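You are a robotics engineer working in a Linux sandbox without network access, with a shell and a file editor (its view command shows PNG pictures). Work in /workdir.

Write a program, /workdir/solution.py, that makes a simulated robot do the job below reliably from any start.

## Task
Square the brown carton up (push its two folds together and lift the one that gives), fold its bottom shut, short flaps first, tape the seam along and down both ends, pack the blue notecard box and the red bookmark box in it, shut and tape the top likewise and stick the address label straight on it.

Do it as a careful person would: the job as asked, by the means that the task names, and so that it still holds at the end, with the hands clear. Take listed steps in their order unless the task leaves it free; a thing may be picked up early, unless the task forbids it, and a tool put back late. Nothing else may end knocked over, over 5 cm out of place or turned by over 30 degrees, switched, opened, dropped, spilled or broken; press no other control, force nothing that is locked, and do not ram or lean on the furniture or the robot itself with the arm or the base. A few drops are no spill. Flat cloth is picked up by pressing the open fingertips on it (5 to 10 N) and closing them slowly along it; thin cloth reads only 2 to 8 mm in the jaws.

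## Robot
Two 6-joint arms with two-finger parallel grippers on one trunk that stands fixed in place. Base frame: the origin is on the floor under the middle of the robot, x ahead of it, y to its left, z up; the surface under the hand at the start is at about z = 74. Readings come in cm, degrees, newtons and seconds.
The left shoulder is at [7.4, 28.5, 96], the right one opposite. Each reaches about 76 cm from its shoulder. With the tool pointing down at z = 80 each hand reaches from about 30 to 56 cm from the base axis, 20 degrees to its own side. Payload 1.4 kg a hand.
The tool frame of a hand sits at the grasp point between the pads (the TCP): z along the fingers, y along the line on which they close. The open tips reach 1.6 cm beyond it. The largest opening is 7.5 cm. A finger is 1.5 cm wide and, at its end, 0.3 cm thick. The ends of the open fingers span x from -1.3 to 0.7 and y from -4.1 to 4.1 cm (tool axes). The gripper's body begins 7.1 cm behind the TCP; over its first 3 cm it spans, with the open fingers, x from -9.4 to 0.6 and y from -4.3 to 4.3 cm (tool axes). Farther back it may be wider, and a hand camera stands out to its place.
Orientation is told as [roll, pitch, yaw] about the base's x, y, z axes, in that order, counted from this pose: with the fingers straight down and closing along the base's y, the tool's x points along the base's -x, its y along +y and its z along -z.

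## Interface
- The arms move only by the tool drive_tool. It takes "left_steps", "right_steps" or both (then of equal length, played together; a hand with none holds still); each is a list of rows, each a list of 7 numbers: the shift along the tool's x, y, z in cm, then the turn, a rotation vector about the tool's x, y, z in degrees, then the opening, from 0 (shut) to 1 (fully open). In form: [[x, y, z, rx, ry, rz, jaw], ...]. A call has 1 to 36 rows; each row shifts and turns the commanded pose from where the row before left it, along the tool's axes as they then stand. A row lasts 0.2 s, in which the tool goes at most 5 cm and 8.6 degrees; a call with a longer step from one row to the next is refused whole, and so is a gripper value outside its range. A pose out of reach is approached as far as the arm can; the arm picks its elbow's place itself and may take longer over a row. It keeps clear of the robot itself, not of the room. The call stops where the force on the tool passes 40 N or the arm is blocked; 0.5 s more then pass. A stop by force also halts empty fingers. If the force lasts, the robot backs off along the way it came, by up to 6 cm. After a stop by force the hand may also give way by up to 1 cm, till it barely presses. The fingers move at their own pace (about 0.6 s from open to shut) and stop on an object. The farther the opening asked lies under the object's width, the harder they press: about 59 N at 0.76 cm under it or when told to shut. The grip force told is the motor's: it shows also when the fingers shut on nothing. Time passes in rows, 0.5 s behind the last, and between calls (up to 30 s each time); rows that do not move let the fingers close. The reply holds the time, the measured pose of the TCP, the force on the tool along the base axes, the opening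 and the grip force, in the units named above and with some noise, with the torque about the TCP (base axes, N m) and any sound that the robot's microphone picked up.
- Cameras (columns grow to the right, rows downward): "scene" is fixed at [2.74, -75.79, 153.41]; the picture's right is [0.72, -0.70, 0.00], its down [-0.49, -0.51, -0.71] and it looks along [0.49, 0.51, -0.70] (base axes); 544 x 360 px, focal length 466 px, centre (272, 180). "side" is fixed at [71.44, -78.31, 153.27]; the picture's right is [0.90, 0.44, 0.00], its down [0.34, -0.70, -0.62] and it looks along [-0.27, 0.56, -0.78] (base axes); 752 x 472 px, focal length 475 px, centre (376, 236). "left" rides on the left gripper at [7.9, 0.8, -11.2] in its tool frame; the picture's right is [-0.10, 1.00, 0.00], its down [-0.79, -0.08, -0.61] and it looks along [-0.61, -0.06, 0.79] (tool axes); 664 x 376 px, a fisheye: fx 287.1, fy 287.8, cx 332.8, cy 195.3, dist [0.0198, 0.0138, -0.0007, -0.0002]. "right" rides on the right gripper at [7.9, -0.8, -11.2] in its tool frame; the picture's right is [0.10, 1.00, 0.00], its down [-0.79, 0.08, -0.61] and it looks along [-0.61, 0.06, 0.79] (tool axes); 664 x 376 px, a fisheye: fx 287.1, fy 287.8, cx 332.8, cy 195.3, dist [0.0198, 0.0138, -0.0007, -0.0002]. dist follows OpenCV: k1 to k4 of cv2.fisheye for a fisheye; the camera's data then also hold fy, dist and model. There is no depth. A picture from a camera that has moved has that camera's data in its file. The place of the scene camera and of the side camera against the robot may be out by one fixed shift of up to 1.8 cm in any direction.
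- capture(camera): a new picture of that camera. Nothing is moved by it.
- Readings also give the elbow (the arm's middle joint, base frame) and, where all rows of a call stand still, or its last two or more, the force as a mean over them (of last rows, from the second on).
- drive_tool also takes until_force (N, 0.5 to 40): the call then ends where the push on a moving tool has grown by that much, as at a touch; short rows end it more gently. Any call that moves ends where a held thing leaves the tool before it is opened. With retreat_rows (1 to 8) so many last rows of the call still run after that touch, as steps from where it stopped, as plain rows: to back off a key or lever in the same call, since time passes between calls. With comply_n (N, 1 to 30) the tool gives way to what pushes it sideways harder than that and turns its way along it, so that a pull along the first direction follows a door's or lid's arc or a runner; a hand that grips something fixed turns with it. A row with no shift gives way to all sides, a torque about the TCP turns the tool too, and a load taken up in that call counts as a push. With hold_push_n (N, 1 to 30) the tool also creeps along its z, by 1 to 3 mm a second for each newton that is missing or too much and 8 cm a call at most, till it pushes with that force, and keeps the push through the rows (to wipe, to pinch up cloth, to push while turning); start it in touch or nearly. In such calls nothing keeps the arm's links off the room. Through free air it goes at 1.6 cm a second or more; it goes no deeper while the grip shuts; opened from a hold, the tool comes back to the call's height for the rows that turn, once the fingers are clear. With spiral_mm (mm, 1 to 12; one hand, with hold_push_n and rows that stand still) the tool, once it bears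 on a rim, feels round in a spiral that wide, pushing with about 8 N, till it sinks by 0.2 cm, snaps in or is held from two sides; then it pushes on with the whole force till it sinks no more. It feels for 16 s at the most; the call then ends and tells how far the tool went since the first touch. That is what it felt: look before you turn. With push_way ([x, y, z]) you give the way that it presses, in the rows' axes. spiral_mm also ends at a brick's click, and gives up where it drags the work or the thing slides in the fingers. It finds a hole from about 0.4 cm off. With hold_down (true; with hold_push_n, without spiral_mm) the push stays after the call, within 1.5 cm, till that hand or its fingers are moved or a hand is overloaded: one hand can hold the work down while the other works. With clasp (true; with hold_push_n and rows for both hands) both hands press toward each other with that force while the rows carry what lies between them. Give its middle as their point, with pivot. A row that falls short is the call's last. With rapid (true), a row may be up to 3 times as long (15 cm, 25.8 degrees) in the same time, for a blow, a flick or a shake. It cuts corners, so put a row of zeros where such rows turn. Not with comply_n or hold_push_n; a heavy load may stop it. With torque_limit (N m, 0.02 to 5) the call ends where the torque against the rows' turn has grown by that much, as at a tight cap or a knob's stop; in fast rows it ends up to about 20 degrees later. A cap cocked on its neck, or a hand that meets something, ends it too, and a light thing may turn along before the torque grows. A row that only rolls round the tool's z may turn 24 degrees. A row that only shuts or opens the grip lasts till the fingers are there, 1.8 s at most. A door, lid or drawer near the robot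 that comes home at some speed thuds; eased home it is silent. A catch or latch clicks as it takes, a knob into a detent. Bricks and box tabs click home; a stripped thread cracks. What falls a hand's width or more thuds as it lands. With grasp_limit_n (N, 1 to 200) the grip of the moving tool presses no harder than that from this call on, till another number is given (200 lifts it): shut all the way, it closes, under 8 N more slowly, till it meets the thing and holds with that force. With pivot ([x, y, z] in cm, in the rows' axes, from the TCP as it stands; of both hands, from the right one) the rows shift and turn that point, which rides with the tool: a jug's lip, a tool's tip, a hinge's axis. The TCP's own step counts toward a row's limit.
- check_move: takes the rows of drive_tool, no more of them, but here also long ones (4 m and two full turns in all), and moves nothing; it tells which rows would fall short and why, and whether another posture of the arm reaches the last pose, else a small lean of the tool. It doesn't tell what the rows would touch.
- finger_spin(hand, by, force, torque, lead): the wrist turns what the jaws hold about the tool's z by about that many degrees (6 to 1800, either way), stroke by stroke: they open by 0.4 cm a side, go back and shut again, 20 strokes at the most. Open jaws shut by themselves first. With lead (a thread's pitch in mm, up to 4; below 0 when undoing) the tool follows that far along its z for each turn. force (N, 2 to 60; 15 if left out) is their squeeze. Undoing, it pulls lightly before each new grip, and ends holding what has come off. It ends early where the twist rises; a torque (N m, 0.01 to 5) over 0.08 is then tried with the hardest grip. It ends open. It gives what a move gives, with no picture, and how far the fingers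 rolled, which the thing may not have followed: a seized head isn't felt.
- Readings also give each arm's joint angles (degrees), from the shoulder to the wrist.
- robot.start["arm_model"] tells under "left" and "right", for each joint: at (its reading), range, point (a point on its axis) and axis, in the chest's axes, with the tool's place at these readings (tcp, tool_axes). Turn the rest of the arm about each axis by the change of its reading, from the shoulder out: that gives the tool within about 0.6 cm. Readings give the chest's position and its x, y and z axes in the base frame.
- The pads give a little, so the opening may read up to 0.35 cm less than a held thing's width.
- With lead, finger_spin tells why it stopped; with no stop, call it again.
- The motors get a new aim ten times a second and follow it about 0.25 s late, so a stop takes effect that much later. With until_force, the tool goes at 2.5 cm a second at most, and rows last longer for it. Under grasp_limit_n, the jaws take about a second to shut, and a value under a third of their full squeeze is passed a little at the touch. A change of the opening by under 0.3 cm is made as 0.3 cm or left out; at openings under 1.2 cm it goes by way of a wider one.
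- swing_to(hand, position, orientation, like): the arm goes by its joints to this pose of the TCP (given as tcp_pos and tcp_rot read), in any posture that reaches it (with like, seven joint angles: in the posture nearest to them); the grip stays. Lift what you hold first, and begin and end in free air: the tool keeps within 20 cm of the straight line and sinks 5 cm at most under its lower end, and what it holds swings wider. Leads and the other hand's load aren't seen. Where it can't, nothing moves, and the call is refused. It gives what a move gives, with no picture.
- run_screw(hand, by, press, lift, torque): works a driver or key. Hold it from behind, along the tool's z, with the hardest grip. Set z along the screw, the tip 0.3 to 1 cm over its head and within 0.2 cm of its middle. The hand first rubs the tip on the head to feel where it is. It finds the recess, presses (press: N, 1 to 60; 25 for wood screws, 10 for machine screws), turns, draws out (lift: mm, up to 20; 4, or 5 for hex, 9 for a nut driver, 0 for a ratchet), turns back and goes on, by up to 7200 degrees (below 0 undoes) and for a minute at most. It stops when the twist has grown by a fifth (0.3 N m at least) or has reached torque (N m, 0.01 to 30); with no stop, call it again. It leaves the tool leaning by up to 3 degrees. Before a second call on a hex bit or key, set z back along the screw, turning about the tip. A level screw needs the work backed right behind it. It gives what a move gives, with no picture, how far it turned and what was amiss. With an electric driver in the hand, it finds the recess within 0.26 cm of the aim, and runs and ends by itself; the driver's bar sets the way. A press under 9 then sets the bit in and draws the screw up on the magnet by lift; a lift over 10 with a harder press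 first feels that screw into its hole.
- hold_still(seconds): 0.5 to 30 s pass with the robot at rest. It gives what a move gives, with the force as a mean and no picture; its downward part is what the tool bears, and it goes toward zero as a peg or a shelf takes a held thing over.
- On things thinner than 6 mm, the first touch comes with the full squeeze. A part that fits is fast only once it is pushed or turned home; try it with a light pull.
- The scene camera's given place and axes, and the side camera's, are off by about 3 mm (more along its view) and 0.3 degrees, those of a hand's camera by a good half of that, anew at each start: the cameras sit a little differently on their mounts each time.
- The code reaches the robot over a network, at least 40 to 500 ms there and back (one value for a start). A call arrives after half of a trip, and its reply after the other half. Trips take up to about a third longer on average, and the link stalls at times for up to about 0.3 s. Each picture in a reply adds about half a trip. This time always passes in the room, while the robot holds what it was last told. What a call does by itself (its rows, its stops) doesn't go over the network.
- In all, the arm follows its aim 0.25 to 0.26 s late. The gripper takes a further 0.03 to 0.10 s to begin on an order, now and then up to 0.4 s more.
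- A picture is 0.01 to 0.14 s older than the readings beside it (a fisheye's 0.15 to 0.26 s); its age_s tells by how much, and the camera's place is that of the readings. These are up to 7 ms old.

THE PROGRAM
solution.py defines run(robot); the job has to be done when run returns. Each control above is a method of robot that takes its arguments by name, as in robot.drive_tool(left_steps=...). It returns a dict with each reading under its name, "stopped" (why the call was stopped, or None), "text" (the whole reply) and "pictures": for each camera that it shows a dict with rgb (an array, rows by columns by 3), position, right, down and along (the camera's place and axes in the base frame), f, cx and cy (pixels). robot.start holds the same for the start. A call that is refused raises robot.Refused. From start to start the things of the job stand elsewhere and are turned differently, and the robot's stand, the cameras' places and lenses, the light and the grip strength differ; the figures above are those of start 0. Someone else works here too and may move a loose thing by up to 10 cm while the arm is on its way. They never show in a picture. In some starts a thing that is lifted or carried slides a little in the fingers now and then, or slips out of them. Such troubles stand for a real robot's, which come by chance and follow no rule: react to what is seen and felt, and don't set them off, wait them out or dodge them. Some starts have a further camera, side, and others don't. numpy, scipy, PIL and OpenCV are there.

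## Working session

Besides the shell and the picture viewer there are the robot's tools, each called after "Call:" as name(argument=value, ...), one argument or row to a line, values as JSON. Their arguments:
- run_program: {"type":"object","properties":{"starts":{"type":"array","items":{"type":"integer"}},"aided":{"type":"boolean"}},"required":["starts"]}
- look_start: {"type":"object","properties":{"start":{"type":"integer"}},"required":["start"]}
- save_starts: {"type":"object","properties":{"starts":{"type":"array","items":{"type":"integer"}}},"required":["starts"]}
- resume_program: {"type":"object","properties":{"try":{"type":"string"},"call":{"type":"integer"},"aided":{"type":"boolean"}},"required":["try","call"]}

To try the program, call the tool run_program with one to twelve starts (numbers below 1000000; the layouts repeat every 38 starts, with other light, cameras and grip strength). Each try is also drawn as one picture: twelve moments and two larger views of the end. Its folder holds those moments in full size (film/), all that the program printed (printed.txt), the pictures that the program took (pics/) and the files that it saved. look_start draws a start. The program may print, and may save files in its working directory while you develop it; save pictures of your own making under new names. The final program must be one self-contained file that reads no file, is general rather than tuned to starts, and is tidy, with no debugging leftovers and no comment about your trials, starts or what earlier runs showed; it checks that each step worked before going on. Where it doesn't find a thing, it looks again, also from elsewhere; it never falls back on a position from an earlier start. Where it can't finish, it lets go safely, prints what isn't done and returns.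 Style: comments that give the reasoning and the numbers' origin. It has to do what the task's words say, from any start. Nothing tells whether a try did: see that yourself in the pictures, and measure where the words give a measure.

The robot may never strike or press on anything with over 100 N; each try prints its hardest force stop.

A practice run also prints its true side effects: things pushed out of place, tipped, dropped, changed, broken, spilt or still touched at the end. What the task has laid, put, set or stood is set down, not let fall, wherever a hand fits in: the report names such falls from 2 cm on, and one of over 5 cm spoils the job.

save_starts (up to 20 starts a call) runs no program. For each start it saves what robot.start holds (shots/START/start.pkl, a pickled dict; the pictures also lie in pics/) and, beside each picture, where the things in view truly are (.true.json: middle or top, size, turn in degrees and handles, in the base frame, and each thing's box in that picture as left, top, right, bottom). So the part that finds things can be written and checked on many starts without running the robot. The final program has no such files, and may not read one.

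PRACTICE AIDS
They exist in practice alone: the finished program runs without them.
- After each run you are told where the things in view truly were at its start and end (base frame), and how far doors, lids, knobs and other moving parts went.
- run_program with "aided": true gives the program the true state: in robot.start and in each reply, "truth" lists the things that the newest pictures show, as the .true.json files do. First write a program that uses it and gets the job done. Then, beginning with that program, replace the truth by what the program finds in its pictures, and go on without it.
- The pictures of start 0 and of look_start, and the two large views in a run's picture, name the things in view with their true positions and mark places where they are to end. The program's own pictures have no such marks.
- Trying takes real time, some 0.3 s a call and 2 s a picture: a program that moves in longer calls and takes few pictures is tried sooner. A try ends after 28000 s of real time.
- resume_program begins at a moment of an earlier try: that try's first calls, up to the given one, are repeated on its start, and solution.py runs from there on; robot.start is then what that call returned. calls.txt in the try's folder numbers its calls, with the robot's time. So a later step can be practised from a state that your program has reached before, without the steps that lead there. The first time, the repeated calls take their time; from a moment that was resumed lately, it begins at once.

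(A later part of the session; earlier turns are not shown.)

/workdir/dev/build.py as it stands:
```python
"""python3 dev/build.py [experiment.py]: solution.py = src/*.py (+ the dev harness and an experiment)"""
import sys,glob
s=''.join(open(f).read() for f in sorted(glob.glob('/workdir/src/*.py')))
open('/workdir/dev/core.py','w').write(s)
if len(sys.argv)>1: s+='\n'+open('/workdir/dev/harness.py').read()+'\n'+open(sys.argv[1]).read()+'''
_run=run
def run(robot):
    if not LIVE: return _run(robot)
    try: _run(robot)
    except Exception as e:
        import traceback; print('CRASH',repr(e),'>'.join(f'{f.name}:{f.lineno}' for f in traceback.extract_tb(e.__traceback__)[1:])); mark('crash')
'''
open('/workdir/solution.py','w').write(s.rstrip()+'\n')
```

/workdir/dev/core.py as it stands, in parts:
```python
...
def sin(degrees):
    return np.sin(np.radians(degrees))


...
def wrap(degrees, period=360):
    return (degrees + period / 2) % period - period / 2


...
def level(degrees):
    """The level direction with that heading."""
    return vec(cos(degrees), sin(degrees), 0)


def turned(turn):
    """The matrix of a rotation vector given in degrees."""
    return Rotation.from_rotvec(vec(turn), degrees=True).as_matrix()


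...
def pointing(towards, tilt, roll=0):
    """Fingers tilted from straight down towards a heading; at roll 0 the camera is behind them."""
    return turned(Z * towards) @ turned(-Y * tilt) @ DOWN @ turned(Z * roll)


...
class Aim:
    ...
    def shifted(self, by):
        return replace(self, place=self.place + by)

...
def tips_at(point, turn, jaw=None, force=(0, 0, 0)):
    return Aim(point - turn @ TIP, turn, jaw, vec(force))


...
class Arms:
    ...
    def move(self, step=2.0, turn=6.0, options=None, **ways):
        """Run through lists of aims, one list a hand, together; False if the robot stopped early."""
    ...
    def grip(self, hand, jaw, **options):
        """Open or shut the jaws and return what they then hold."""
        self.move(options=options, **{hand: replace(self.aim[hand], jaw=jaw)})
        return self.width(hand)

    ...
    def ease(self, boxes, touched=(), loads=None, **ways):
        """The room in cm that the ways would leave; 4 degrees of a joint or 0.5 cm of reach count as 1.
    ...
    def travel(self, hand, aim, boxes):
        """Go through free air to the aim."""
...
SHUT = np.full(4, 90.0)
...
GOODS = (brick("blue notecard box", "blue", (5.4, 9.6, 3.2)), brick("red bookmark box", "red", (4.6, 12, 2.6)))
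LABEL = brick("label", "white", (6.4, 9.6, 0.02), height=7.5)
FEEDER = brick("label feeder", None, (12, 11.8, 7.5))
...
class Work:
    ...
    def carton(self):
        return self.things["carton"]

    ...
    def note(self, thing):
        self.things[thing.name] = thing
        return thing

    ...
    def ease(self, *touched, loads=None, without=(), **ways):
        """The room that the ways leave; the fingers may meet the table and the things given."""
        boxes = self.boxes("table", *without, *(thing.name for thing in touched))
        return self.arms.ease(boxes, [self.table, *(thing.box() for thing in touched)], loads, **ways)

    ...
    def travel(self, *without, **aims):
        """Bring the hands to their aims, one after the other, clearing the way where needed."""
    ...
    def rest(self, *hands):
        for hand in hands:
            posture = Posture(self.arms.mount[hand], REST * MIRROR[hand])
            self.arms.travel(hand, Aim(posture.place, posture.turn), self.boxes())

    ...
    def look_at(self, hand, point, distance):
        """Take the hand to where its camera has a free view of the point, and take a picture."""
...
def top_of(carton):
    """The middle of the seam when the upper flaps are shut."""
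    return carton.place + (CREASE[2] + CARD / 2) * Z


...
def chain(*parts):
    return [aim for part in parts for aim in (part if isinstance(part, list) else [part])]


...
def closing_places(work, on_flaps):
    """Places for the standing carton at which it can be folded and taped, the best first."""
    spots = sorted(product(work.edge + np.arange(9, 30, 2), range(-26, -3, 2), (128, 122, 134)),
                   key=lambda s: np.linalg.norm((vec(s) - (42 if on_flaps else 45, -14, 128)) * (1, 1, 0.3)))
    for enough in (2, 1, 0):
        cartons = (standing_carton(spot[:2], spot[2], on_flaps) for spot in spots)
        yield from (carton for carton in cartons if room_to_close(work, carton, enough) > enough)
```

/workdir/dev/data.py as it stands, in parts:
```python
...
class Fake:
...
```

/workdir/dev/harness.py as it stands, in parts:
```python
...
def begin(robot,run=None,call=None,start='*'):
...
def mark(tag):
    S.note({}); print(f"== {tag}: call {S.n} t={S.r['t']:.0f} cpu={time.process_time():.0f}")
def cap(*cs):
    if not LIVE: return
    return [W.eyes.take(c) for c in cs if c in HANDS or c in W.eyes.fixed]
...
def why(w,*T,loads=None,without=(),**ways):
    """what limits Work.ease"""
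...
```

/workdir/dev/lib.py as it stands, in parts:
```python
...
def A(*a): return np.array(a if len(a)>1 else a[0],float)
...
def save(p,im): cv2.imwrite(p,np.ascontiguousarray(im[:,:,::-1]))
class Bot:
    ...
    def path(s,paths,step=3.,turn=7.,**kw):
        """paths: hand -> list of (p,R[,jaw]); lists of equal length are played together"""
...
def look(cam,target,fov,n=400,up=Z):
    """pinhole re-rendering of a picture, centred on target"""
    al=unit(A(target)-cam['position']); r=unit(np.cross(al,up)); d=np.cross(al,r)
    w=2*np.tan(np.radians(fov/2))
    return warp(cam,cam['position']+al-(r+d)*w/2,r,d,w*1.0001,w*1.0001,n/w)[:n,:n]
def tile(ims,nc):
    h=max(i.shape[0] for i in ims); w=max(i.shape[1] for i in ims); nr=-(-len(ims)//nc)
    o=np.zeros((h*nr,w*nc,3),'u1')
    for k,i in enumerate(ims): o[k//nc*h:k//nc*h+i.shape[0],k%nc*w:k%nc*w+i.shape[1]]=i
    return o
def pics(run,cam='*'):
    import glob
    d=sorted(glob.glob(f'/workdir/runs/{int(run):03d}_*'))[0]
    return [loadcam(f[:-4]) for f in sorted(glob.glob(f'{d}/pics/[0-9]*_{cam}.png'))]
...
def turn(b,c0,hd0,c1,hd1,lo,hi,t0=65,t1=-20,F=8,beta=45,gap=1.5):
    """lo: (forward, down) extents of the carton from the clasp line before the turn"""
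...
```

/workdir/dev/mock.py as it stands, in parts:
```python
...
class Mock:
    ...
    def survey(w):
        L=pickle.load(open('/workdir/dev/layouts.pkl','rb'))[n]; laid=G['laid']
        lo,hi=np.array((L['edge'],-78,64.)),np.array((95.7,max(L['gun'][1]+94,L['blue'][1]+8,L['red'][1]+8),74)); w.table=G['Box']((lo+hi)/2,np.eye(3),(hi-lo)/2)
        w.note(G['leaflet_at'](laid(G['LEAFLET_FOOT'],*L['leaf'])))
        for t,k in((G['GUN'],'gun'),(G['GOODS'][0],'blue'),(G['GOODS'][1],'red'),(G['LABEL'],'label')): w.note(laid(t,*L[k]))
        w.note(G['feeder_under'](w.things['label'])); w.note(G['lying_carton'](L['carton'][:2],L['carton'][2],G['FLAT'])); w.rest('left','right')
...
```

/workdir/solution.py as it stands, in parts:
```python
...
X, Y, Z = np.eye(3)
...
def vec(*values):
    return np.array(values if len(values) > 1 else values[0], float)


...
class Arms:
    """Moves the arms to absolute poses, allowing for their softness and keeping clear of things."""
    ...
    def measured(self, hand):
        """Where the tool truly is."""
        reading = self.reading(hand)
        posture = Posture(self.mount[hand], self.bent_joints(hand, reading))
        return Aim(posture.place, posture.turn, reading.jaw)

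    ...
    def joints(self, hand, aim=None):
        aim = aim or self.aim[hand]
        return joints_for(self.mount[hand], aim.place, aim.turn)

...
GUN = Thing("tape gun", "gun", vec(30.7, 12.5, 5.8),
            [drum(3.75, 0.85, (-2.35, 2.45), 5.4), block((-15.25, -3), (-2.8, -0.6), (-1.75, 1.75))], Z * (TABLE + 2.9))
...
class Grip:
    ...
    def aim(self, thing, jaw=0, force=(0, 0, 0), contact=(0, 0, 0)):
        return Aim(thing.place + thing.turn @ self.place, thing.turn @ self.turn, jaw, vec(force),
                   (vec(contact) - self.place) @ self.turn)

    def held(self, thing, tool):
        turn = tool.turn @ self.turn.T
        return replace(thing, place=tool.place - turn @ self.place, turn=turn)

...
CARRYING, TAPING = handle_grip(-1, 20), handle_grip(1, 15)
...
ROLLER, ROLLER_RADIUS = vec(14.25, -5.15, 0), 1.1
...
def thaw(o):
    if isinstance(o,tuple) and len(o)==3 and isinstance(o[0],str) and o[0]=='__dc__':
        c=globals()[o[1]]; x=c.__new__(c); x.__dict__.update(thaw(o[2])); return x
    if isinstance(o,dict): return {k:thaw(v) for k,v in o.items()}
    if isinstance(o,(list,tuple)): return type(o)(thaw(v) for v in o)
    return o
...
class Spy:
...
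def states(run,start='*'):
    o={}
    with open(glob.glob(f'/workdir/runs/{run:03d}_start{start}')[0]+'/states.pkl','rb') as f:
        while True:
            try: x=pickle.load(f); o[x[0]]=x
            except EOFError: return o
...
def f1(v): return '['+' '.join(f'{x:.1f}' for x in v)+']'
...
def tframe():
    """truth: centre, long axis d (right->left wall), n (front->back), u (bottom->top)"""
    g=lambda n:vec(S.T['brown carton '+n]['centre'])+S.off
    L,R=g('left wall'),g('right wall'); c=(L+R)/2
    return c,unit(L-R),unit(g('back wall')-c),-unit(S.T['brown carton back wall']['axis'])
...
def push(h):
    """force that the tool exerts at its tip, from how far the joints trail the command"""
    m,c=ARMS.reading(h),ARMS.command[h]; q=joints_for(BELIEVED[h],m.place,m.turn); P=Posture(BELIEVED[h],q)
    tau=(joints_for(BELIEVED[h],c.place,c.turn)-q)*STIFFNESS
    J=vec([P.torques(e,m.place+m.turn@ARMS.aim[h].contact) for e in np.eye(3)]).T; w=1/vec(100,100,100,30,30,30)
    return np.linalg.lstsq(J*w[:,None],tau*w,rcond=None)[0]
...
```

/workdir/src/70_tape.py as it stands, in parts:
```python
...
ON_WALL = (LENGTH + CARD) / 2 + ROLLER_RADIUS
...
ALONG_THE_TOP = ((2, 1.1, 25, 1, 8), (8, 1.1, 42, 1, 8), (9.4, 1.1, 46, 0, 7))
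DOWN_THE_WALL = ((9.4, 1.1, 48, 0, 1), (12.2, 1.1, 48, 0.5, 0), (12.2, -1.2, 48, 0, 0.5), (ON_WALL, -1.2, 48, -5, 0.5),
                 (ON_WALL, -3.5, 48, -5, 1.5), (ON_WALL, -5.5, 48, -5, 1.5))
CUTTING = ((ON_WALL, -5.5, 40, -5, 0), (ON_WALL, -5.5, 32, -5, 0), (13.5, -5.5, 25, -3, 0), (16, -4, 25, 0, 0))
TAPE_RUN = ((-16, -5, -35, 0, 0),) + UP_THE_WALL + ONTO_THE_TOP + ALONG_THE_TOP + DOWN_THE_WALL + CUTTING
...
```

```bash
cd /workdir; cat > dev/gunhist.py <<'E'
"""gunhist RUN from to [start]: the roller against the carton, call by call"""
import sys; sys.path.insert(0,'/workdir/dev')
src=open('/workdir/solution.py').read(); G={'__name__':'sol'}; sys.modules['sol']=type(sys)('sol'); exec(compile(src,'solution','exec'),G); globals().update({k:v for k,v in G.items() if k!='__name__'})
from data import Fake
a=sys.argv[1:]; X=states(int(a[0]),a[3] if len(a)>3 else '*'); f=Fake(0); f.Refused=None
for n in range(int(a[1]),int(a[2])+1):
    if n not in X: continue
    S=G['S']=Spy(f); S.n,S.r,S.T,S.off,stt=X[n]; A=G['ARMS']=Arms(f); A.__dict__.update(thaw(stt)[1]); A.reply=S.r
    if 'drive' not in str(S.r.get('text','drive')): continue
    c,d,_,u=tframe(); d=d*np.sign(d[1]); F=np.c_[d,np.cross(Z,d),Z]; o=f'#{n}'
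    for tool in (A.aim['right'],A.measured('right')):
        k=TAPING.held(GUN,tool); r=k.place+k.turn@ROLLER
        o+=' | '+f1((r-c-4.97*Z)@F)+f' lean{np.degrees(np.arctan2(-k.turn[:,0]@d,-k.turn[2,0])):.0f}'
    t=S.T['red tape gun']; print(o,'true-bel',f1((vec(t['centre'])+S.off-k.place)@F),'F',f1((push('right')-4.3*Z)@F),S.r.get('heard') or '',A.joints('right').round())
E
python3 dev/gunhist.py 82 425 449; echo; python3 dev/gunhist.py 72 215 238 8
```

```text
#425 | [-11.6 0.5 -4.8] lean-35 | [-11.8 0.5 -4.8] lean-35 true-bel [-0.2 0.1 0.2] F [0.1 -0.7 -0.6]  [-20.  48.  74.   8.  66.  -1.]
#426 | [-11.6 0.5 -4.8] lean-35 | [-11.7 0.6 -4.9] lean-35 true-bel [-0.2 0.1 0.2] F [3.9 -1.1 -0.3] rip [-20.  48.  74.   8.  66.  -1.]
#427 | [-11.7 0.5 -4.8] lean-35 | [-11.7 0.7 -4.8] lean-35 true-bel [-0.1 0.1 0.2] F [3.0 -1.4 -0.4]  [-20.  48.  74.   8.  66.  -2.]
#428 | [-11.6 0.5 -2.0] lean-30 | [-11.7 0.7 -2.4] lean-30 true-bel [-0.3 0.1 0.3] F [2.7 -0.9 0.5] rip [-19.  41.  76.  11.  63.  -5.]
#429 | [-11.6 0.5 -1.2] lean-25 | [-11.7 0.5 -1.5] lean-25 true-bel [-0.2 -0.0 0.3] F [0.9 -0.2 0.4]  [-17.  35.  81.  10.  61.  -7.]
#430 | [-11.6 0.5 1.6] lean-15 | [-11.5 0.2 1.9] lean-15 true-bel [-0.2 0.0 0.3] F [-1.0 0.4 0.5]  [-14.  24.  87.  12.  55. -13.]
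#431 | [-9.3 0.6 1.6] lean-5 | [-9.2 0.4 1.4] lean-6 true-bel [-0.2 -0.0 0.4] F [-0.9 0.6 0.7]  [ -8.  11. 101.   5.  46. -16.]
#432 | [-9.3 0.6 1.4] lean0 | [-8.9 1.1 0.8] lean-1 true-bel [-0.1 -0.1 0.4] F [-0.7 -0.1 -6.2] rip [ -5.   7. 106.   3.  42. -19.]
#433 | [-3.7 0.7 1.4] lean10 | [-2.8 1.1 0.8] lean8 true-bel [-0.0 0.0 0.4] F [0.2 0.7 -5.8] rip, rip [ 10.  -8. 122.  -3.  25. -21.]
#434 | [-3.7 0.7 1.4] lean10 | [-2.7 1.1 0.8] lean8 true-bel [-0.1 -0.1 0.4] F [0.2 0.8 -5.7]  [ 10.  -8. 122.  -3.  25. -21.]
#435 | [-3.7 0.7 1.4] lean10 | [-2.7 1.0 0.8] lean8 true-bel [-0.0 -0.0 0.4] F [0.2 0.8 -5.7]  [ 10.  -8. 122.  -3.  25. -21.]
#436 | [-3.7 0.7 1.4] lean10 | [-2.7 1.0 0.8] lean8 true-bel [-0.0 -0.0 0.4] F [0.2 0.9 -5.6]  [ 10.  -8. 122.  -3.  25. -21.]
#437 | [2.4 0.8 1.4] lean25 | [3.1 0.9 0.7] lean24 true-bel [0.0 -0.0 0.4] F [1.1 1.7 -5.7] rip, rip [ 37. -16. 132.  -8.  -5. -26.]
#438 | [8.5 0.9 1.3] lean42 | [9.2 1.2 0.6] lean40 true-bel [0.1 -0.1 0.4] F [0.6 -0.5 -7.4] rip, rip [ 66.  -6. 134. -19. -37. -34.]
#439 | [9.9 1.0 1.3] lean46 | [9.7 1.5 0.6] lean46 true-bel [0.1 -0.1 0.4] F [1.2 0.7 -5.4]  [ 71.  -2. 132. -22. -43. -36.]
#440 | [9.9 1.0 1.3] lean48 | [9.9 1.3 0.8] lean48 true-bel [0.3 -0.2 0.5] F [0.6 -0.0 -0.3]  [ 72.   0. 132. -24. -44. -38.]
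#441 | [12.7 1.0 1.3] lean48 | [13.0 0.9 1.3] lean47 true-bel [0.3 -0.2 0.4] F [0.6 -0.1 -0.3]  [ 76.   3. 128. -22. -48. -36.]
#442 | [12.7 1.0 -1.0] lean48 | [12.8 1.2 -0.9] lean48 true-bel [0.2 -0.2 0.4] F [-0.5 -1.3 -1.7]  [ 76.   6. 131. -27. -48. -36.]
#443 | [12.3 1.0 -1.0] lean48 | [10.8 1.7 0.3] lean51 true-bel [0.4 -0.1 0.4] F [-4.7 -1.4 -3.3] rip [ 76.   6. 132. -28. -48. -36.]
#444 | [12.3 1.0 -3.3] lean48 | [6.4 3.8 0.7] lean59 true-bel [0.4 -0.1 0.4] F [-0.2 0.5 -6.3]  [ 76.   9. 135. -34. -48. -36.]
#445 | [12.3 1.0 -5.3] lean48 | [5.5 3.9 0.6] lean62 true-bel [0.3 -0.1 0.4] F [-0.5 0.6 -9.8]  [ 76.  13. 136. -39. -48. -36.]
#446 | [12.3 1.0 -5.3] lean40 | [4.2 3.9 0.5] lean55 true-bel [0.3 -0.1 0.4] F [-0.0 -0.5 -8.7]  [ 71.   5. 138. -33. -41. -30.]
#447 | [12.3 1.0 -5.3] lean32 | [3.6 2.6 0.5] lean46 true-bel [0.3 -0.1 0.5] F [0.5 -1.0 -8.9]  [ 65.  -2. 140. -28. -33. -24.]
#448 | [13.9 1.0 -5.2] lean25 | [8.0 -1.0 0.6] lean34 true-bel [0.2 -0.1 0.4] F [0.6 -1.4 -9.4] snap, rip [ 61.  -6. 139. -23. -28. -18.]
#449 | [16.4 1.1 -3.7] lean25 | [16.3 1.1 -3.5] lean25 true-bel [0.1 -0.2 0.5] F [-0.2 -0.7 -1.1]  [ 66.  -5. 134. -18. -32. -16.]

#215 | [-16.0 -0.3 -4.9] lean-35 | [-15.7 -0.3 -5.0] lean-36 true-bel [-0.1 0.0 0.1] F [0.5 0.8 -0.2]  [-26.  37.  78.   9.  68.   2.]
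#216 | [-11.8 -0.3 -4.9] lean-35 | [-11.9 -0.3 -5.1] lean-35 true-bel [-0.2 0.1 0.2] F [-0.2 -0.5 0.0]  [-24.  29.  92.   1.  66.   5.]
#217 | [-13.1 0.1 -4.9] lean-35 | [-11.8 0.5 -4.6] lean-38 true-bel [-0.1 0.0 0.2] F [2.6 -0.8 0.1] rip [-24.  29.  92.   1.  66.   5.]
#218 | [-11.8 0.1 -4.9] lean-35 | [-11.8 -0.1 -4.9] lean-35 true-bel [-0.1 0.1 0.1] F [2.4 0.8 -0.1]  [-23.  27.  96.  -2.  65.   6.]
#219 | [-11.8 0.1 -2.1] lean-30 | [-11.7 0.1 -2.4] lean-30 true-bel [-0.1 0.1 0.1] F [2.4 0.1 0.7] rip [-22.  21.  95.   5.  62.   3.]
#220 | [-11.7 0.1 -1.4] lean-25 | [-11.8 0.0 -1.6] lean-25 true-bel [-0.1 0.0 0.2] F [0.6 0.4 0.5]  [-20.  16.  96.   7.  60.  -0.]
#221 | [-11.7 0.1 1.4] lean-15 | [-11.6 -0.1 1.9] lean-15 true-bel [-0.2 -0.1 0.3] F [-0.9 -0.1 0.2]  [-16.   7.  96.  13.  54.  -7.]
#222 | [-9.6 0.1 1.4] lean-5 | [-9.3 0.0 1.5] lean-5 true-bel [-0.2 -0.1 0.3] F [-0.8 0.2 0.1]  [ -8.  -5. 106.  11.  44. -11.]
#223 | [-9.6 0.1 1.2] lean0 | [-9.2 0.5 0.8] lean-1 true-bel [-0.0 -0.1 0.3] F [-0.7 -0.4 -6.7] rip [ -5.  -9. 109.  10.  39. -14.]
#224 | [-4.0 0.0 1.2] lean10 | [-3.3 0.3 0.8] lean9 true-bel [-0.0 -0.1 0.3] F [0.2 0.1 -6.7] rip, rip [ 15. -21. 118.   9.  18. -17.]
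#225 | [-4.0 0.0 1.2] lean10 | [-3.3 0.3 0.8] lean9 true-bel [-0.1 -0.1 0.3] F [0.2 0.1 -6.6]  [ 15. -21. 118.   9.  18. -17.]
#226 | [-4.0 0.0 1.2] lean10 | [-3.3 0.3 0.8] lean9 true-bel [-0.1 -0.1 0.3] F [0.2 0.1 -6.7]  [ 15. -21. 118.   9.  18. -17.]
#227 | [-4.0 0.0 1.2] lean10 | [-3.2 0.3 0.8] lean9 true-bel [-0.1 -0.0 0.3] F [0.2 0.0 -6.7]  [ 15. -21. 118.   9.  18. -17.]
#228 | [2.0 -0.0 1.2] lean25 | [2.6 0.2 0.8] lean24 true-bel [-0.0 -0.1 0.3] F [0.4 -0.3 -7.9] rip, rip [ 47. -24. 124.   6. -16. -23.]
#229 | [8.0 -0.1 1.2] lean42 | [8.5 0.0 0.7] lean41 true-bel [0.0 -0.1 0.3] F [0.8 -0.7 -7.6] rip, rip [ 74. -10. 122.  -4. -47. -32.]
#230 | [9.4 -0.1 1.2] lean46 | [9.2 0.3 0.7] lean46 true-bel [0.1 -0.1 0.3] F [0.8 -0.2 -6.0] rip [ 78.  -5. 120.  -6. -52. -34.]
#231 | [9.4 -0.1 1.2] lean48 | [9.4 0.2 0.8] lean48 true-bel [0.3 -0.2 0.3] F [0.3 -0.8 -0.5]  [ 80.  -4. 120.  -8. -53. -36.]
#232 | [12.2 -0.1 1.2] lean48 | [12.8 -0.2 1.0] lean47 true-bel [0.2 -0.2 0.4] F [0.1 -0.9 -0.3]  [ 83.   1. 116.  -6. -56. -34.]
#233 | [12.2 -0.1 -1.1] lean48 | [12.6 0.0 -1.0] lean47 true-bel [0.2 -0.2 0.3] F [-0.8 -1.9 -1.5]  [ 83.   2. 120. -11. -56. -34.]
#234 | [11.8 -0.1 -1.1] lean48 | [11.6 0.2 -0.7] lean49 true-bel [0.4 -0.1 0.2] F [-5.6 -1.9 -2.1] rip [ 83.   1. 120. -12. -56. -34.]
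#235 | [11.8 -0.1 -3.4] lean48 | [11.7 0.3 -3.4] lean48 true-bel [0.4 -0.1 0.2] F [-5.4 -2.0 -2.2] rip [ 83.   3. 124. -17. -56. -34.]
#236 | [11.8 -0.1 -5.4] lean48 | [11.6 0.2 -5.5] lean48 true-bel [0.4 -0.1 0.3] F [-5.0 -1.4 -1.9] rip [ 83.   5. 127. -22. -56. -34.]
#237 | [11.8 -0.1 -5.4] lean40 | [11.7 0.1 -5.5] lean40 true-bel [0.5 -0.1 0.3] F [-5.2 -1.2 -0.7] snap [ 78.  -2. 128. -16. -50. -27.]
#238 | [11.8 -0.1 -5.4] lean32 | [12.0 0.1 -5.2] lean32 true-bel [0.4 -0.1 0.2] F [-6.1 -2.4 -2.1]  [ 73.  -9. 130. -12. -44. -21.]
```

```bash
cd /workdir; ./pv 82 left,right 2 2; ls runs/082_start8/pics | tail -8
```

```text
524_right.json
524_right.png
526_scene.json
526_scene.png
527_side.json
527_side.png
530_left.json
530_left.png
```

View /workdir/v/a.png

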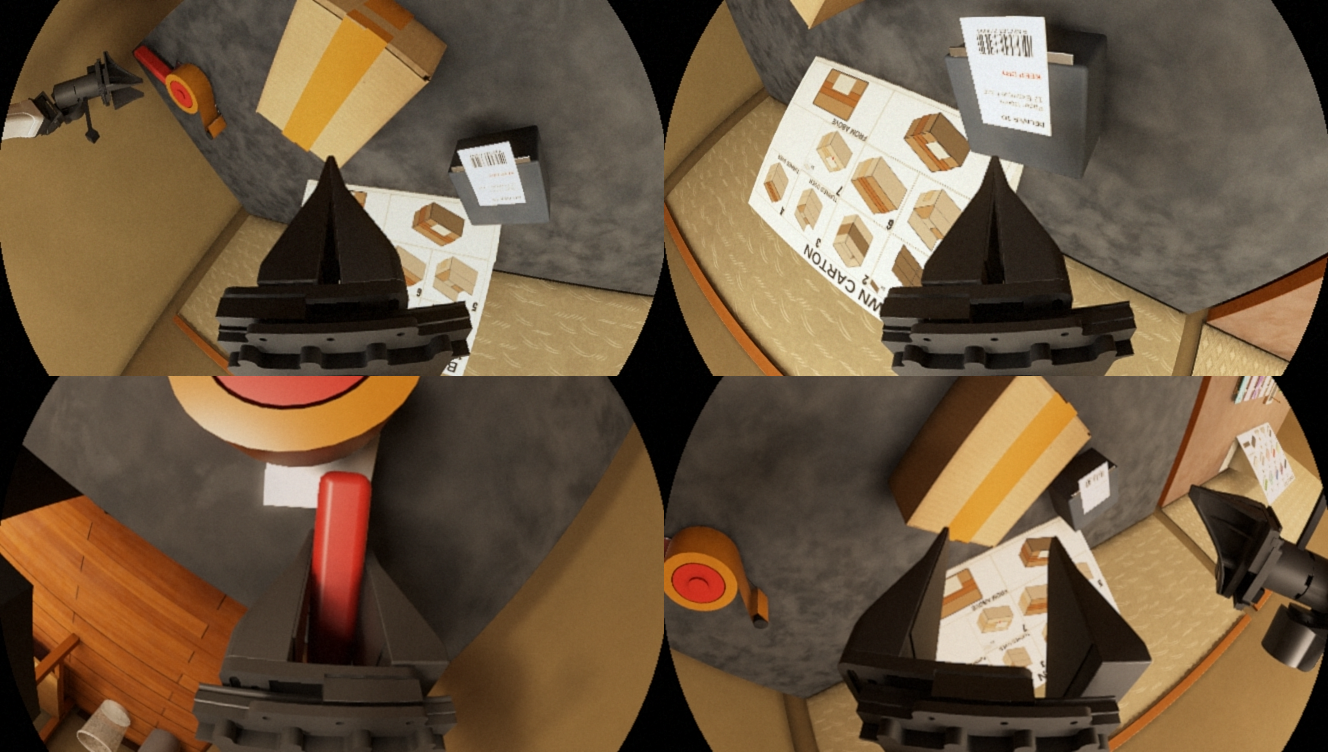

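```bash
cd /workdir; python3 - <<'E'
import sys; sys.path.insert(0,'/workdir/dev')
from lib import *
L=pics('82','left'); Sd=pics('82','side'); Sc=pics('82','scene')
ims=[look(L[-2],A([38,-6.2,81]),35,430),look(L[-1],A([57.9,4,81.5]),45,430),look(L[-2],A([57.9,4,81.5]),30,430),look(Sd[-1],A([51.4,-22.9,80]),15,430),look(Sd[-1],A([57.9,4,80]),12,430),look(Sc[-1],A([57.9,4,80]),12,430)]
save('/workdir/v/a.png',tile(ims,3))
E
```

```text
(no output)
```

View /workdir/v/a.png

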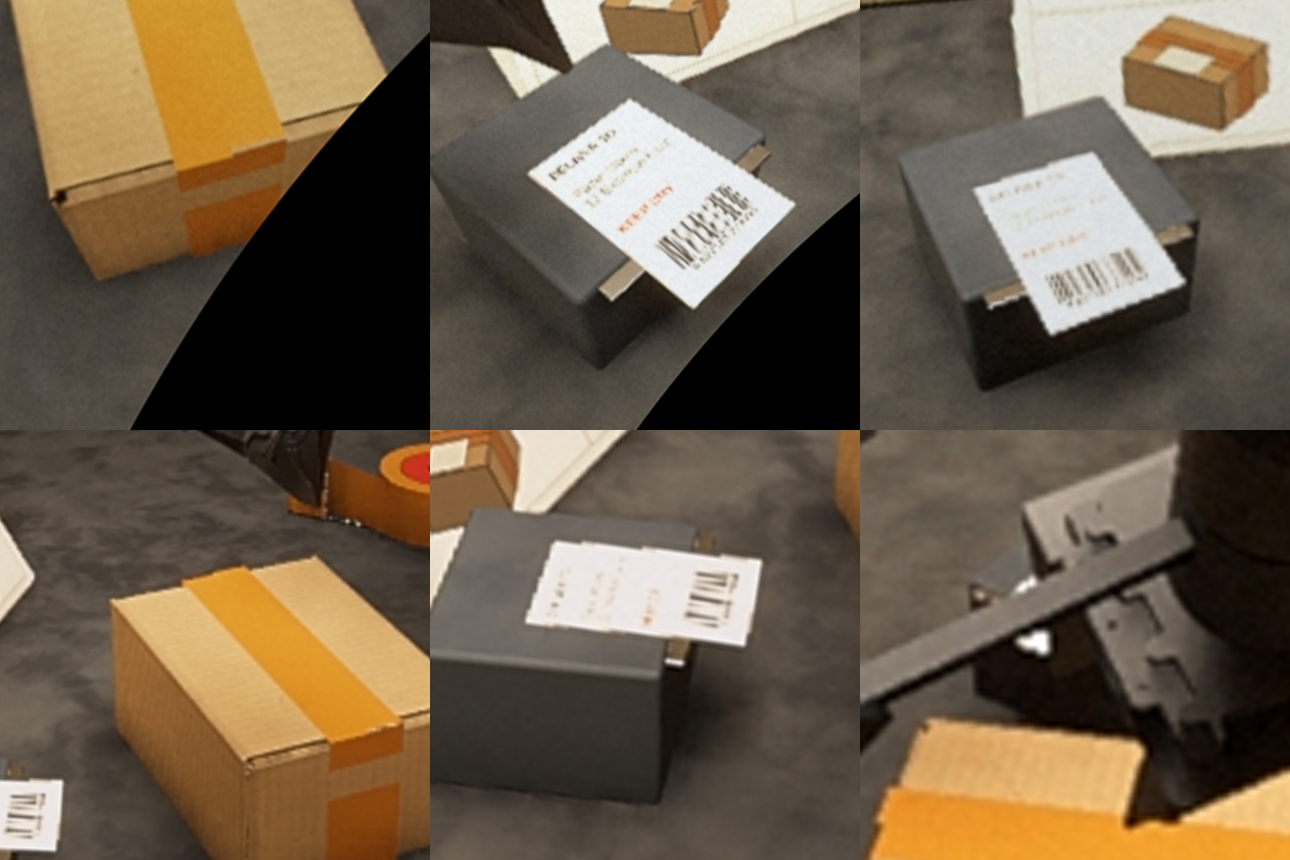

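```bash
cd /workdir; python3 - <<'E'
import sys; sys.path.insert(0,'/workdir/dev')
from lib import *
L=pics('82','left')
im=L[-1]['rgb'][::-1,::-1]
save('/workdir/v/a.png',cv2.resize(im[60:340,300:620],None,fx=3.6,fy=3.6,interpolation=cv2.INTER_CUBIC))
E
```

```text
(no output)
```

View /workdir/v/a.png

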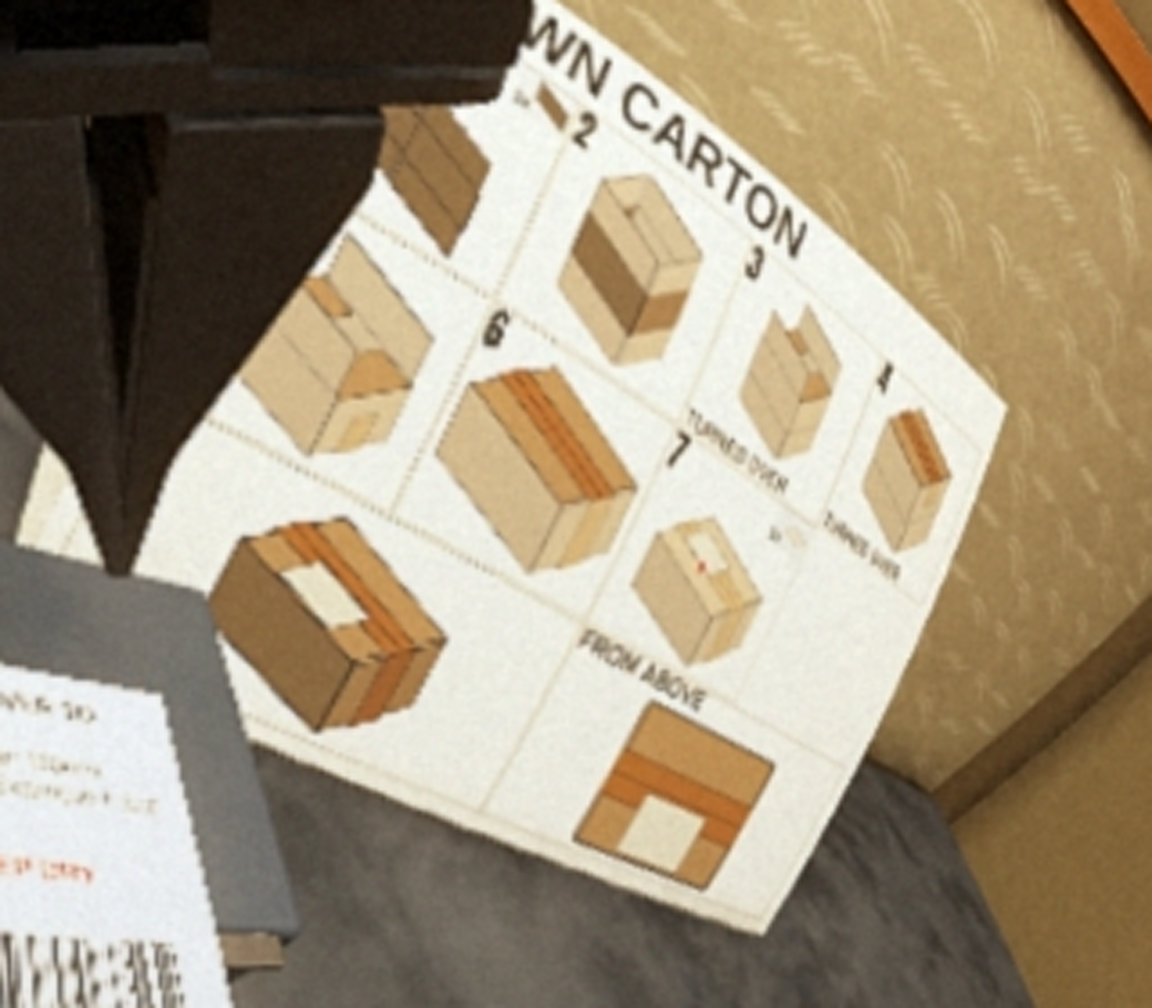

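```bash
cd /workdir; python3 - <<'E'
s=open('src/70_tape.py').read()
old=s[s.index('DOWN_THE_WALL = '):s.index('CUTTING = ')]
s=s.replace(old,'''DOWN_THE_WALL = ((9.4, 1.1, 48, 0, 1), (12.2, 1.1, 48, 0.5, 0), (12.2, -2.4, 48, 0, 1), (ON_WALL, -2.4, 48, -5, 2),
                 (ON_WALL, -4, 48, -5, 2), (ON_WALL, -5.5, 48, -5, 2))
''')
open('src/70_tape.py','w').write(s)
E
cat > src/80_label.py <<'E'


# ---------------------------------------------------------------- the label

# Ways to pinch the label's end: the fingers' slant in its plane, and the roll.
AT_LABEL = list(product((0, -25, -50, -70, 25), (90, -90)))
# The label sticks 2.3 cm out of its feeder; the fingertips take this much of that.
BITE = 1.4


def on_label(end, towards, pitch, style, jaw=0):
    """Fingers above and below the label's end, which points towards a heading and dips by the pitch."""
    dip = turned(pitch * level(towards + 90))
    return tips_at(end + dip @ level(towards) * BITE, dip @ pointing(towards + style[0], 90, style[1]), jaw)


def peeling(label, style, pitch):
    """Aims for: before the label, astride it, and peeling it up off the feeder."""
    towards = wrap(label.yaw + 90, 180)
    end, on = label.place - label.size[1] / 2 * level(towards), level(towards)
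    astride = on_label(end + BITE * sin(pitch) * Z, towards, pitch, style, 0.4)
    lifted = [on_label(end + up * Z + ahead * on, towards, 35, style) for up, ahead in ((3, 0.5), (7, 2), (12, 2))]
    return [astride.shifted(-4 * level(towards + style[0])), astride], lifted


def sticking(carton, style, pitch, up=0.0):
    """The label's held end over its place on the near flap, as the leaflet shows it."""
    end = top_of(carton) + carton.turn @ vec(LABEL.size[1] / 2, 3.4, up)
    return on_label(end, carton.yaw + 180, pitch, style)
E
cat > x/e.py <<'E'
def run(robot):
    w=begin(robot); survey(w)
    for n in (GOODS[0].name,GOODS[1].name,GUN.name,'carton'): del w.things[n]
    c=next(closing_places(w,False),None)
    if c is None: print('> none'); return
    c=w.note(replace(c,upper=SHUT)); lab=w.things['label']; o=''
    for style in AT_LABEL:
        best=max((w.ease(w.things[FEEDER.name],lab,left=chain(*peeling(lab,style,p))),p) for p in (25,35,15,45))
        e=w.ease(c,left=[sticking(c,style,35,u) for u in (2,10)])
        if min(best[0],e)>0: o+=f' {style}:{best[0]:.1f}@{best[1]}/{e:.1f}'
    print('>',f1(lab.place[:2]),f'{wrap(lab.yaw+90,180):.0f}',f1(c.place[:2]),o)
E
python3 dev/build.py x/e.py; python3 dev/mock.py all 2>&1 | cut -c1-210
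```

```text
0 ok 2c 39r 0p 2s > [51.3 -4.9] 36 [43.0 -16.0] 
1 ok 2c 39r 0p 10s > [47.8 21.2] 31 [44.0 -14.0]  (0, 90):7.5@45/5.7 (-25, 90):6.2@45/5.2 (-50, 90):2.0@45/2.9 (-50, -90):1.3@45/0.8 (25, 90):1.7@45/4.6
2 ok 2c 37r 0p 9s > [57.6 18.1] -7 [45.0 -14.0]  (0, 90):9.3@45/5.7 (0, -90):6.7@35/5.7 (-25, 90):7.1@45/5.2 (-25, -90):8.5@45/2.5 (-50, 90):3.8@15/2.6 (-50, -90):6.0@45/0.8 (25, 90):6.1@35/4.6 (25, -90):4.1@25
3 ok 2c 41r 0p 7s > [55.0 1.7] 30 [45.0 -14.0]  (-50, 90):0.4@45/2.6
4 ok 2c 34r 0p 14s > [54.5 13.6] 28 [45.0 -14.0]  (0, 90):0.9@45/5.7 (-25, 90):5.1@45/5.2 (-50, 90):7.1@45/2.6 (-50, -90):1.4@35/0.8
5 ok 2c 33r 0p 10s > [55.1 14.3] -24 [47.0 -14.0]  (0, 90):6.7@35/5.7 (0, -90):9.4@45/5.7 (-25, 90):3.8@25/5.2 (-25, -90):8.7@45/2.5 (-50, -90):5.1@45/0.8 (25, 90):6.7@35/4.6 (25, -90):7.1@45/5.2
6 ok 2c 44r 0p 15s > [62.1 9.9] -11 [44.0 -14.0]  (0, 90):5.1@45/5.7 (0, -90):6.0@35/5.7 (-25, 90):8.0@45/5.2 (-25, -90):7.6@45/2.5 (-50, 90):5.6@25/2.9 (-50, -90):6.0@45/0.8 (25, 90):0.9@45/4.6 (25, -90):2.2@4
7 ok 2c 40r 0p 7s > [49.5 5.8] 27 [44.0 -14.0]  (-25, 90):1.5@45/5.2 (-50, 90):3.8@45/2.9
8 ok 2c 41r 0p 12s > [57.9 4.0] 16 [44.0 -14.0]  (-25, 90):1.3@45/5.2 (-25, -90):0.9@25/2.5 (-50, 90):3.9@45/2.9 (-50, -90):2.0@25/0.8
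9 ok 2c 29r 0p 16s > [56.7 14.0] 0 [44.0 -14.0]  (0, 90):5.8@45/5.7 (0, -90):4.1@25/5.7 (-25, 90):9.3@45/5.2 (-25, -90):5.9@35/2.5 (-50, 90):7.8@45/2.9 (-50, -90):6.0@45/0.8 (25, 90):0.0@35/4.6
10 ok 2c 32r 0p 14s > [56.7 9.0] 0 [44.0 -14.0]  (0, 90):1.6@45/5.7 (0, -90):2.7@25/5.7 (-25, 90):6.7@45/5.2 (-25, -90):4.8@35/2.5 (-50, 90):8.1@45/2.9 (-50, -90):5.6@35/0.8
11 ok 2c 41r 0p 16s > [60.9 9.0] 14 [44.0 -14.0]  (0, 90):1.2@45/5.7 (-25, 90):4.4@45/5.2 (-25, -90):2.4@25/2.5 (-50, 90):8.1@45/2.9 (-50, -90):3.2@25/0.8
12 ok 2c 32r 0p 11s > [67.6 11.2] -31 [47.0 -14.0]  (0, 90):5.0@25/5.7 (0, -90):9.8@45/5.7 (-25, 90):2.4@25/5.2 (-25, -90):2.6@45/2.5 (25, 90):6.3@25/4.6 (25, -90):5.7@45/5.2
13 ok 2c 39r 0p 1s > [51.9 -1.0] 5 [47.0 -18.0]  (0, 90):0.6@45/5.7 (-25, 90):2.7@45/5.2 (-25, -90):1.6@25/2.5 (-50, 90):3.3@35/3.1
14 ok 2c 27r 0p 16s > [64.1 6.6] -12 [44.0 -14.0]  (0, 90):3.2@45/5.7 (0, -90):5.4@45/5.7 (-25, 90):8.4@45/5.2 (-25, -90):7.2@45/2.5 (-50, 90):6.2@25/2.9 (-50, -90):6.0@45/0.8 (25, 90):0.4@45/4.6 (25, -90):2.1@
15 ok 2c 41r 0p 15s > [58.2 17.7] -7 [44.0 -14.0]  (0, 90):9.3@45/5.7 (0, -90):6.6@35/5.7 (-25, 90):7.2@45/5.2 (-25, -90):8.4@45/2.5 (-50, 90):4.0@15/2.9 (-50, -90):6.0@45/0.8 (25, 90):5.5@35/4.6 (25, -90):4.0@
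16 ok 2c 40r 0p 6s > [53.8 1.4] 4 [44.0 -14.0]  (-25, 90):0.9@45/5.2 (-25, -90):2.4@25/2.5 (-50, 90):2.9@45/2.9 (-50, -90):3.2@35/0.7
17 ok 2c 42r 0p 10s > [54.7 11.3] -27 [45.0 -14.0]  (0, 90):6.7@35/5.7 (0, -90):9.3@45/5.7 (-25, 90):4.0@25/5.2 (-25, -90):8.7@45/2.5 (-50, -90):5.1@45/0.8 (25, 90):4.5@25/4.6 (25, -90):6.3@35/5.2
18 ok 2c 42r 0p 15s > [59.3 10.5] 21 [44.0 -14.0]  (0, 90):1.1@45/5.7 (-25, 90):4.1@45/5.2 (-25, -90):1.2@25/2.5 (-50, 90):8.0@45/2.9 (-50, -90):2.2@25/0.8
19 ok 2c 42r 0p 15s > [64.3 8.4] -5 [44.0 -14.0]  (0, 90):3.5@45/5.7 (0, -90):4.4@35/5.7 (-25, 90):9.0@45/5.2 (-25, -90):6.1@25/2.5 (-50, 90):7.8@45/2.9 (-50, -90):6.0@45/0.8 (25, 90):1.6@45/4.6 (25, -90):0.7@3
20 ok 2c 37r 0p 13s > [60.2 3.7] 23 [44.0 -14.0]  (0, 90):0.5@45/5.7 (-25, 90):1.5@45/5.2 (-50, 90):3.4@45/2.9 (-50, -90):1.0@25/0.8
21 ok 2c 41r 0p 10s > [67.8 4.6] -8 [47.0 -14.0]  (0, 90):2.2@45/5.7 (0, -90):4.3@45/5.7 (-25, 90):7.1@45/5.2 (-25, -90):6.2@25/2.5 (-50, 90):7.8@45/2.0 (-50, -90):6.0@45/0.8 (25, -90):0.8@35/5.2
22 ok 2c 41r 0p 12s > [50.0 25.5] 32 [45.0 -14.0]  (0, 90):9.8@45/5.7 (-25, 90):6.1@45/5.2 (-25, -90):1.4@35/2.5 (-50, 90):2.9@45/2.6 (-50, -90):2.4@45/0.8 (25, 90):3.2@45/4.6
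23 ok 2c 29r 0p 16s > [58.8 11.6] -18 [44.0 -14.0]  (0, 90):7.7@45/5.7 (0, -90):7.7@45/5.7 (-25, 90):6.1@25/5.2 (-25, -90):8.7@45/2.5 (-50, 90):3.0@15/2.9 (-50, -90):6.0@45/0.8 (25, 90):2.7@35/4.6 (25, -90):3.2
24 ok 2c 39r 0p 10s > [63.3 8.1] -27 [47.0 -14.0]  (0, 90):6.6@25/5.7 (0, -90):9.0@45/5.7 (-25, 90):4.7@15/5.2 (-25, -90):8.7@45/2.5 (25, 90):1.9@35/4.6 (25, -90):2.7@45/5.2
25 ok 2c 26r 0p 7s > [56.7 7.4] 24 [47.0 -14.0]  (-25, 90):2.4@45/5.2 (-50, 90):5.3@45/2.0 (-50, -90):1.2@35/0.8
26 ok 2c 23r 0p 11s > [53.7 8.6] 15 [45.0 -14.0]  (0, 90):0.9@45/5.7 (-25, 90):4.7@45/5.2 (-25, -90):1.5@25/2.5 (-50, 90):7.6@45/2.6 (-50, -90):2.6@35/0.8
27 ok 2c 23r 0p 2s > [51.7 4.0] 0 [47.0 -14.0]  (0, 90):1.8@45/5.7 (0, -90):1.0@25/5.7 (-25, 90):4.0@45/5.2 (-25, -90):3.4@35/2.5 (-50, 90):4.8@35/2.0 (-50, -90):4.4@35/0.5
28 ok 2c 41r 0p 4s > [51.7 -1.0] 0 [43.0 -14.0]  (-25, -90):1.7@25/2.5 (-50, 90):0.8@45/3.1
29 ok 2c 39r 0p 4s > [51.2 -4.7] 30 [44.0 -18.0] 
30 ok 2c 43r 0p 15s > [60.8 10.5] 37 [44.0 -14.0]  (-25, 90):3.2@45/5.2 (-50, 90):5.4@45/2.9
31 ok 2c 42r 0p 10s > [67.5 1.8] 16 [47.0 -14.0]  (-25, 90):2.7@45/5.2 (-25, -90):1.3@25/2.5 (-50, 90):4.6@45/2.0 (-50, -90):2.1@25/0.8
32 ok 2c 41r 0p 1s > [53.1 -1.1] -4 [47.0 -18.0]  (0, 90):1.2@45/5.7 (0, -90):1.2@25/5.7 (-25, 90):3.3@45/5.2 (-25, -90):3.5@25/2.5 (-50, 90):4.3@35/3.1
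33 ok 2c 42r 0p 14s > [56.7 9.0] 0 [44.0 -14.0]  (0, 90):1.6@45/5.7 (0, -90):2.7@25/5.7 (-25, 90):6.7@45/5.2 (-25, -90):4.8@35/2.5 (-50, 90):8.1@45/2.9 (-50, -90):5.6@35/0.8
34 ok 2c 44r 0p 14s > [52.4 14.5] 10 [44.0 -14.0]  (0, 90):4.7@45/5.7 (0, -90):1.1@25/5.7 (-25, 90):7.6@45/5.2 (-25, -90):3.8@35/2.5 (-50, 90):6.3@45/2.9 (-50, -90):4.9@35/0.8
35 ok 2c 39r 0p 12s > [54.9 9.3] -29 [44.0 -14.0]  (0, 90):6.7@35/5.7 (0, -90):9.3@45/5.7 (-25, 90):4.0@25/5.2 (-25, -90):8.7@45/2.5 (-50, -90):5.2@45/0.8 (25, 90):3.1@45/4.6 (25, -90):4.8@25/5.2
36 ok 2c 26r 0p 11s > [54.1 6.8] 27 [45.0 -14.0]  (-25, 90):1.5@45/5.2 (-50, 90):4.3@45/2.6 (-50, -90):0.5@35/0.8
37 ok 2c 41r 0p 13s > [52.0 12.9] -8 [44.0 -14.0]  (0, 90):8.0@45/5.7 (0, -90):5.0@35/5.7 (-25, 90):7.2@45/5.2 (-25, -90):7.3@45/2.5 (-50, 90):5.2@35/2.9 (-50, -90):6.0@45/0.8 (25, 90):2.7@45/4.6 (25, -90):1.9@
```

```bash
cd /workdir; cat > x/e.py <<'E'
def lb(tag=''):
    t=S.T['address label']; m=ARMS.measured('left'); print(f'#{S.n}',tag,f1(vec(t['centre'])+S.off),t['yaw'],t['tilt'],t['foot_top_z'],'tip',f1(m.tip),'w',S.r['left_grip_width'],'F',f1(push('left')))
def run(robot):
    w=begin(robot,82,471,8); A=w.arms; c=w.carton; lab=w.things['label']; print(f1(lab.place),lab.yaw); lb()
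    style,p=(-50,90),35
    (off,on),up=peeling(lab,style,p); print(why(w,w.things[FEEDER.name],lab,left=[off,on,*up]))
    w.rest('right'); w.travel(left=off); A.move(step=1,left=on); lb('astride'); cap('side','left')
    A.grip('left',0); lb('shut'); cap('side','left')
    for u in up: A.move(step=1,left=u); lb('up'); cap('side')
    del w.things['label']
    w.travel(left=sticking(c,style,35,12)); lb('over'); cap('side','left','scene'); mark('over')
    w.look_at('right',sticking(c,style,35,9).tip+4*level(c.yaw+180),25); lb('seen'); mark('seen')
    for u in (8,6,4,3): A.move(step=1,left=sticking(c,style,35,u)); lb(u); cap('side','right')
E
python3 dev/build.py x/e.py; python3 dev/mock.py 8 -v 2>&1 | cut -c1-190| tail -18 | head -4
```

```text
[58.0 4.1 81.5] 106.18157097186791
#471  [58.0 4.1 81.5] -74.0 0 [81.4, 81.6] tip [40.7 -2.2 99.6] w 0.0 F [0.1 -0.5 -1.1]
lb18-carton@1:2.9 lJ4=-63@0:6.3
#474 astride [58.0 4.1 81.5] -74.0 0 [81.4, 81.6] tip [54.5 3.1 81.5] w 3.0 F [-0.0 0.0 0.0]
```

Call:
resume_program(
  try="082_start8",
  call=471,
  aided=true,
)

```text
start 8: the program ran to its end; ended at 999 s after 33 calls; force stops 0; side effects: order label is still touched; picture: runs/083_start8/film.png
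truly, at the start (base frame, cm): brown carton middle [41.9, -12.1, 74.2], turned -96.0 degrees; blue notecard box middle [35.6, 11.3, 75.6], turned -56.0 degrees; brown carton inside top [37.7, -11.6, 81.6], turned -96.0 degrees; red bookmark box middle [38.7, 27.1, 75.3], turned -160.0 degrees; address label middle [57.9, 4.0, 81.5], turned -74.0 degrees; brown carton front bottom flap middle [33.5, -11.1, 74.2], turned to 0.0 degrees (shut 90.0, open 0.0); brown carton left bottom flap middle [34.2, -7.9, 74.8], turned to 0.0 degrees (shut 90.0, open 0.0); brown carton back bottom flap middle [31.8, -25.5, 75.1], turned to 0.0 degrees (shut 90.0, open 0.0); brown carton left wall middle [42.3, -8.8, 74.8], turned to 2.0 degrees (shut 90.0, open 0.0); brown carton back wall middle [40.3, -26.5, 75.1], turned to 178.0 degrees (shut 90.0, open 0.0); brown carton right bottom flap middle [31.9, -28.8, 74.4], turned to -0.0 degrees (shut 90.0, open 0.0); brown carton right wall middle [39.9, -29.7, 74.4], turned to 2.0 degrees (shut 90.0, open 0.0); brown carton left top flap middle [50.4, -9.7, 74.8], turned to 0.0 degrees (shut 90.0, open 0.0); brown carton front top flap middle [50.4, -13.0, 74.2], turned to 0.0 degrees (shut 90.0, open 0.0); brown carton back top flap middle [48.8, -27.4, 75.1], turned to 0.0 degrees (shut 90.0, open 0.0); brown carton right top flap middle [48.0, -30.6, 74.4], turned to -0.0 degrees (shut 90.0, open 0.0)
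truly, at the end (base frame, cm): brown carton middle [50.4, -9.6, 79.0], turned -51.0 degrees; address label middle [42.7, -16.8, 85.6], turned -138.0 degrees; brown carton left top flap middle [40.3, -9.0, 83.4], turned to 90.0 degrees (shut 90.0, open 0.0); brown carton back top flap middle [41.9, -16.9, 83.8], turned to 90.3 degrees (shut 90.0, open 0.0); brown carton front top flap middle [47.5, -12.0, 83.8], turned to 90.3 degrees (shut 90.0, open 0.0); brown carton back wall middle [39.0, -19.3, 79.0], turned to 91.5 degrees (shut 90.0, open 0.0); brown carton left wall middle [37.9, -6.2, 79.0], turned to 88.5 degrees (shut 90.0, open 0.0); brown carton right top flap middle [49.0, -19.9, 83.4], turned to 90.0 degrees (shut 90.0, open 0.0); brown carton right wall middle [51.4, -22.8, 79.0], turned to 88.5 degrees (shut 90.0, open 0.0); label feeder middle [61.3, 5.0, 77.7], turned -73.0 degrees; carton leaflet middle [80.0, -15.9, 87.3], turned -91.0 degrees
truly, parts that move: brown carton front bottom flap turns from 90 (shut) to 0 (open) degrees: 0 at the start, 0 to 90 on the way, 90 at the end; brown carton left bottom flap turns from 90 (shut) to 0 (open) degrees: 0 at the start, 0 to 89.8 on the way, 89.7 at the end; brown carton back bottom flap turns from 90 (shut) to 0 (open) degrees: 0 at the start, 0 to 0 on the way, 0 at the end; brown carton left wall turns from 90 (shut) to 0 (open) degrees: 2 at the start, 2 to 88.6 on the way, 88.5 at the end; brown carton back wall turns from 90 (shut) to 0 (open) degrees: 178 at the start, 91.4 to 178 on the way, 91.5 at the end; brown carton right bottom flap turns from 90 (shut) to 0 (open) degrees: -0 at the start, -0 to 89.8 on the way, 89.7 at the end; brown carton right wall turns from 90 (shut) to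 0 (open) degrees: 2 at the start, 2 to 88.6 on the way, 88.5 at the end; brown carton left top flap turns from 90 (shut) to 0 (open) degrees: 0 at the start, 0 to 97.6 on the way, 90 at the end
```

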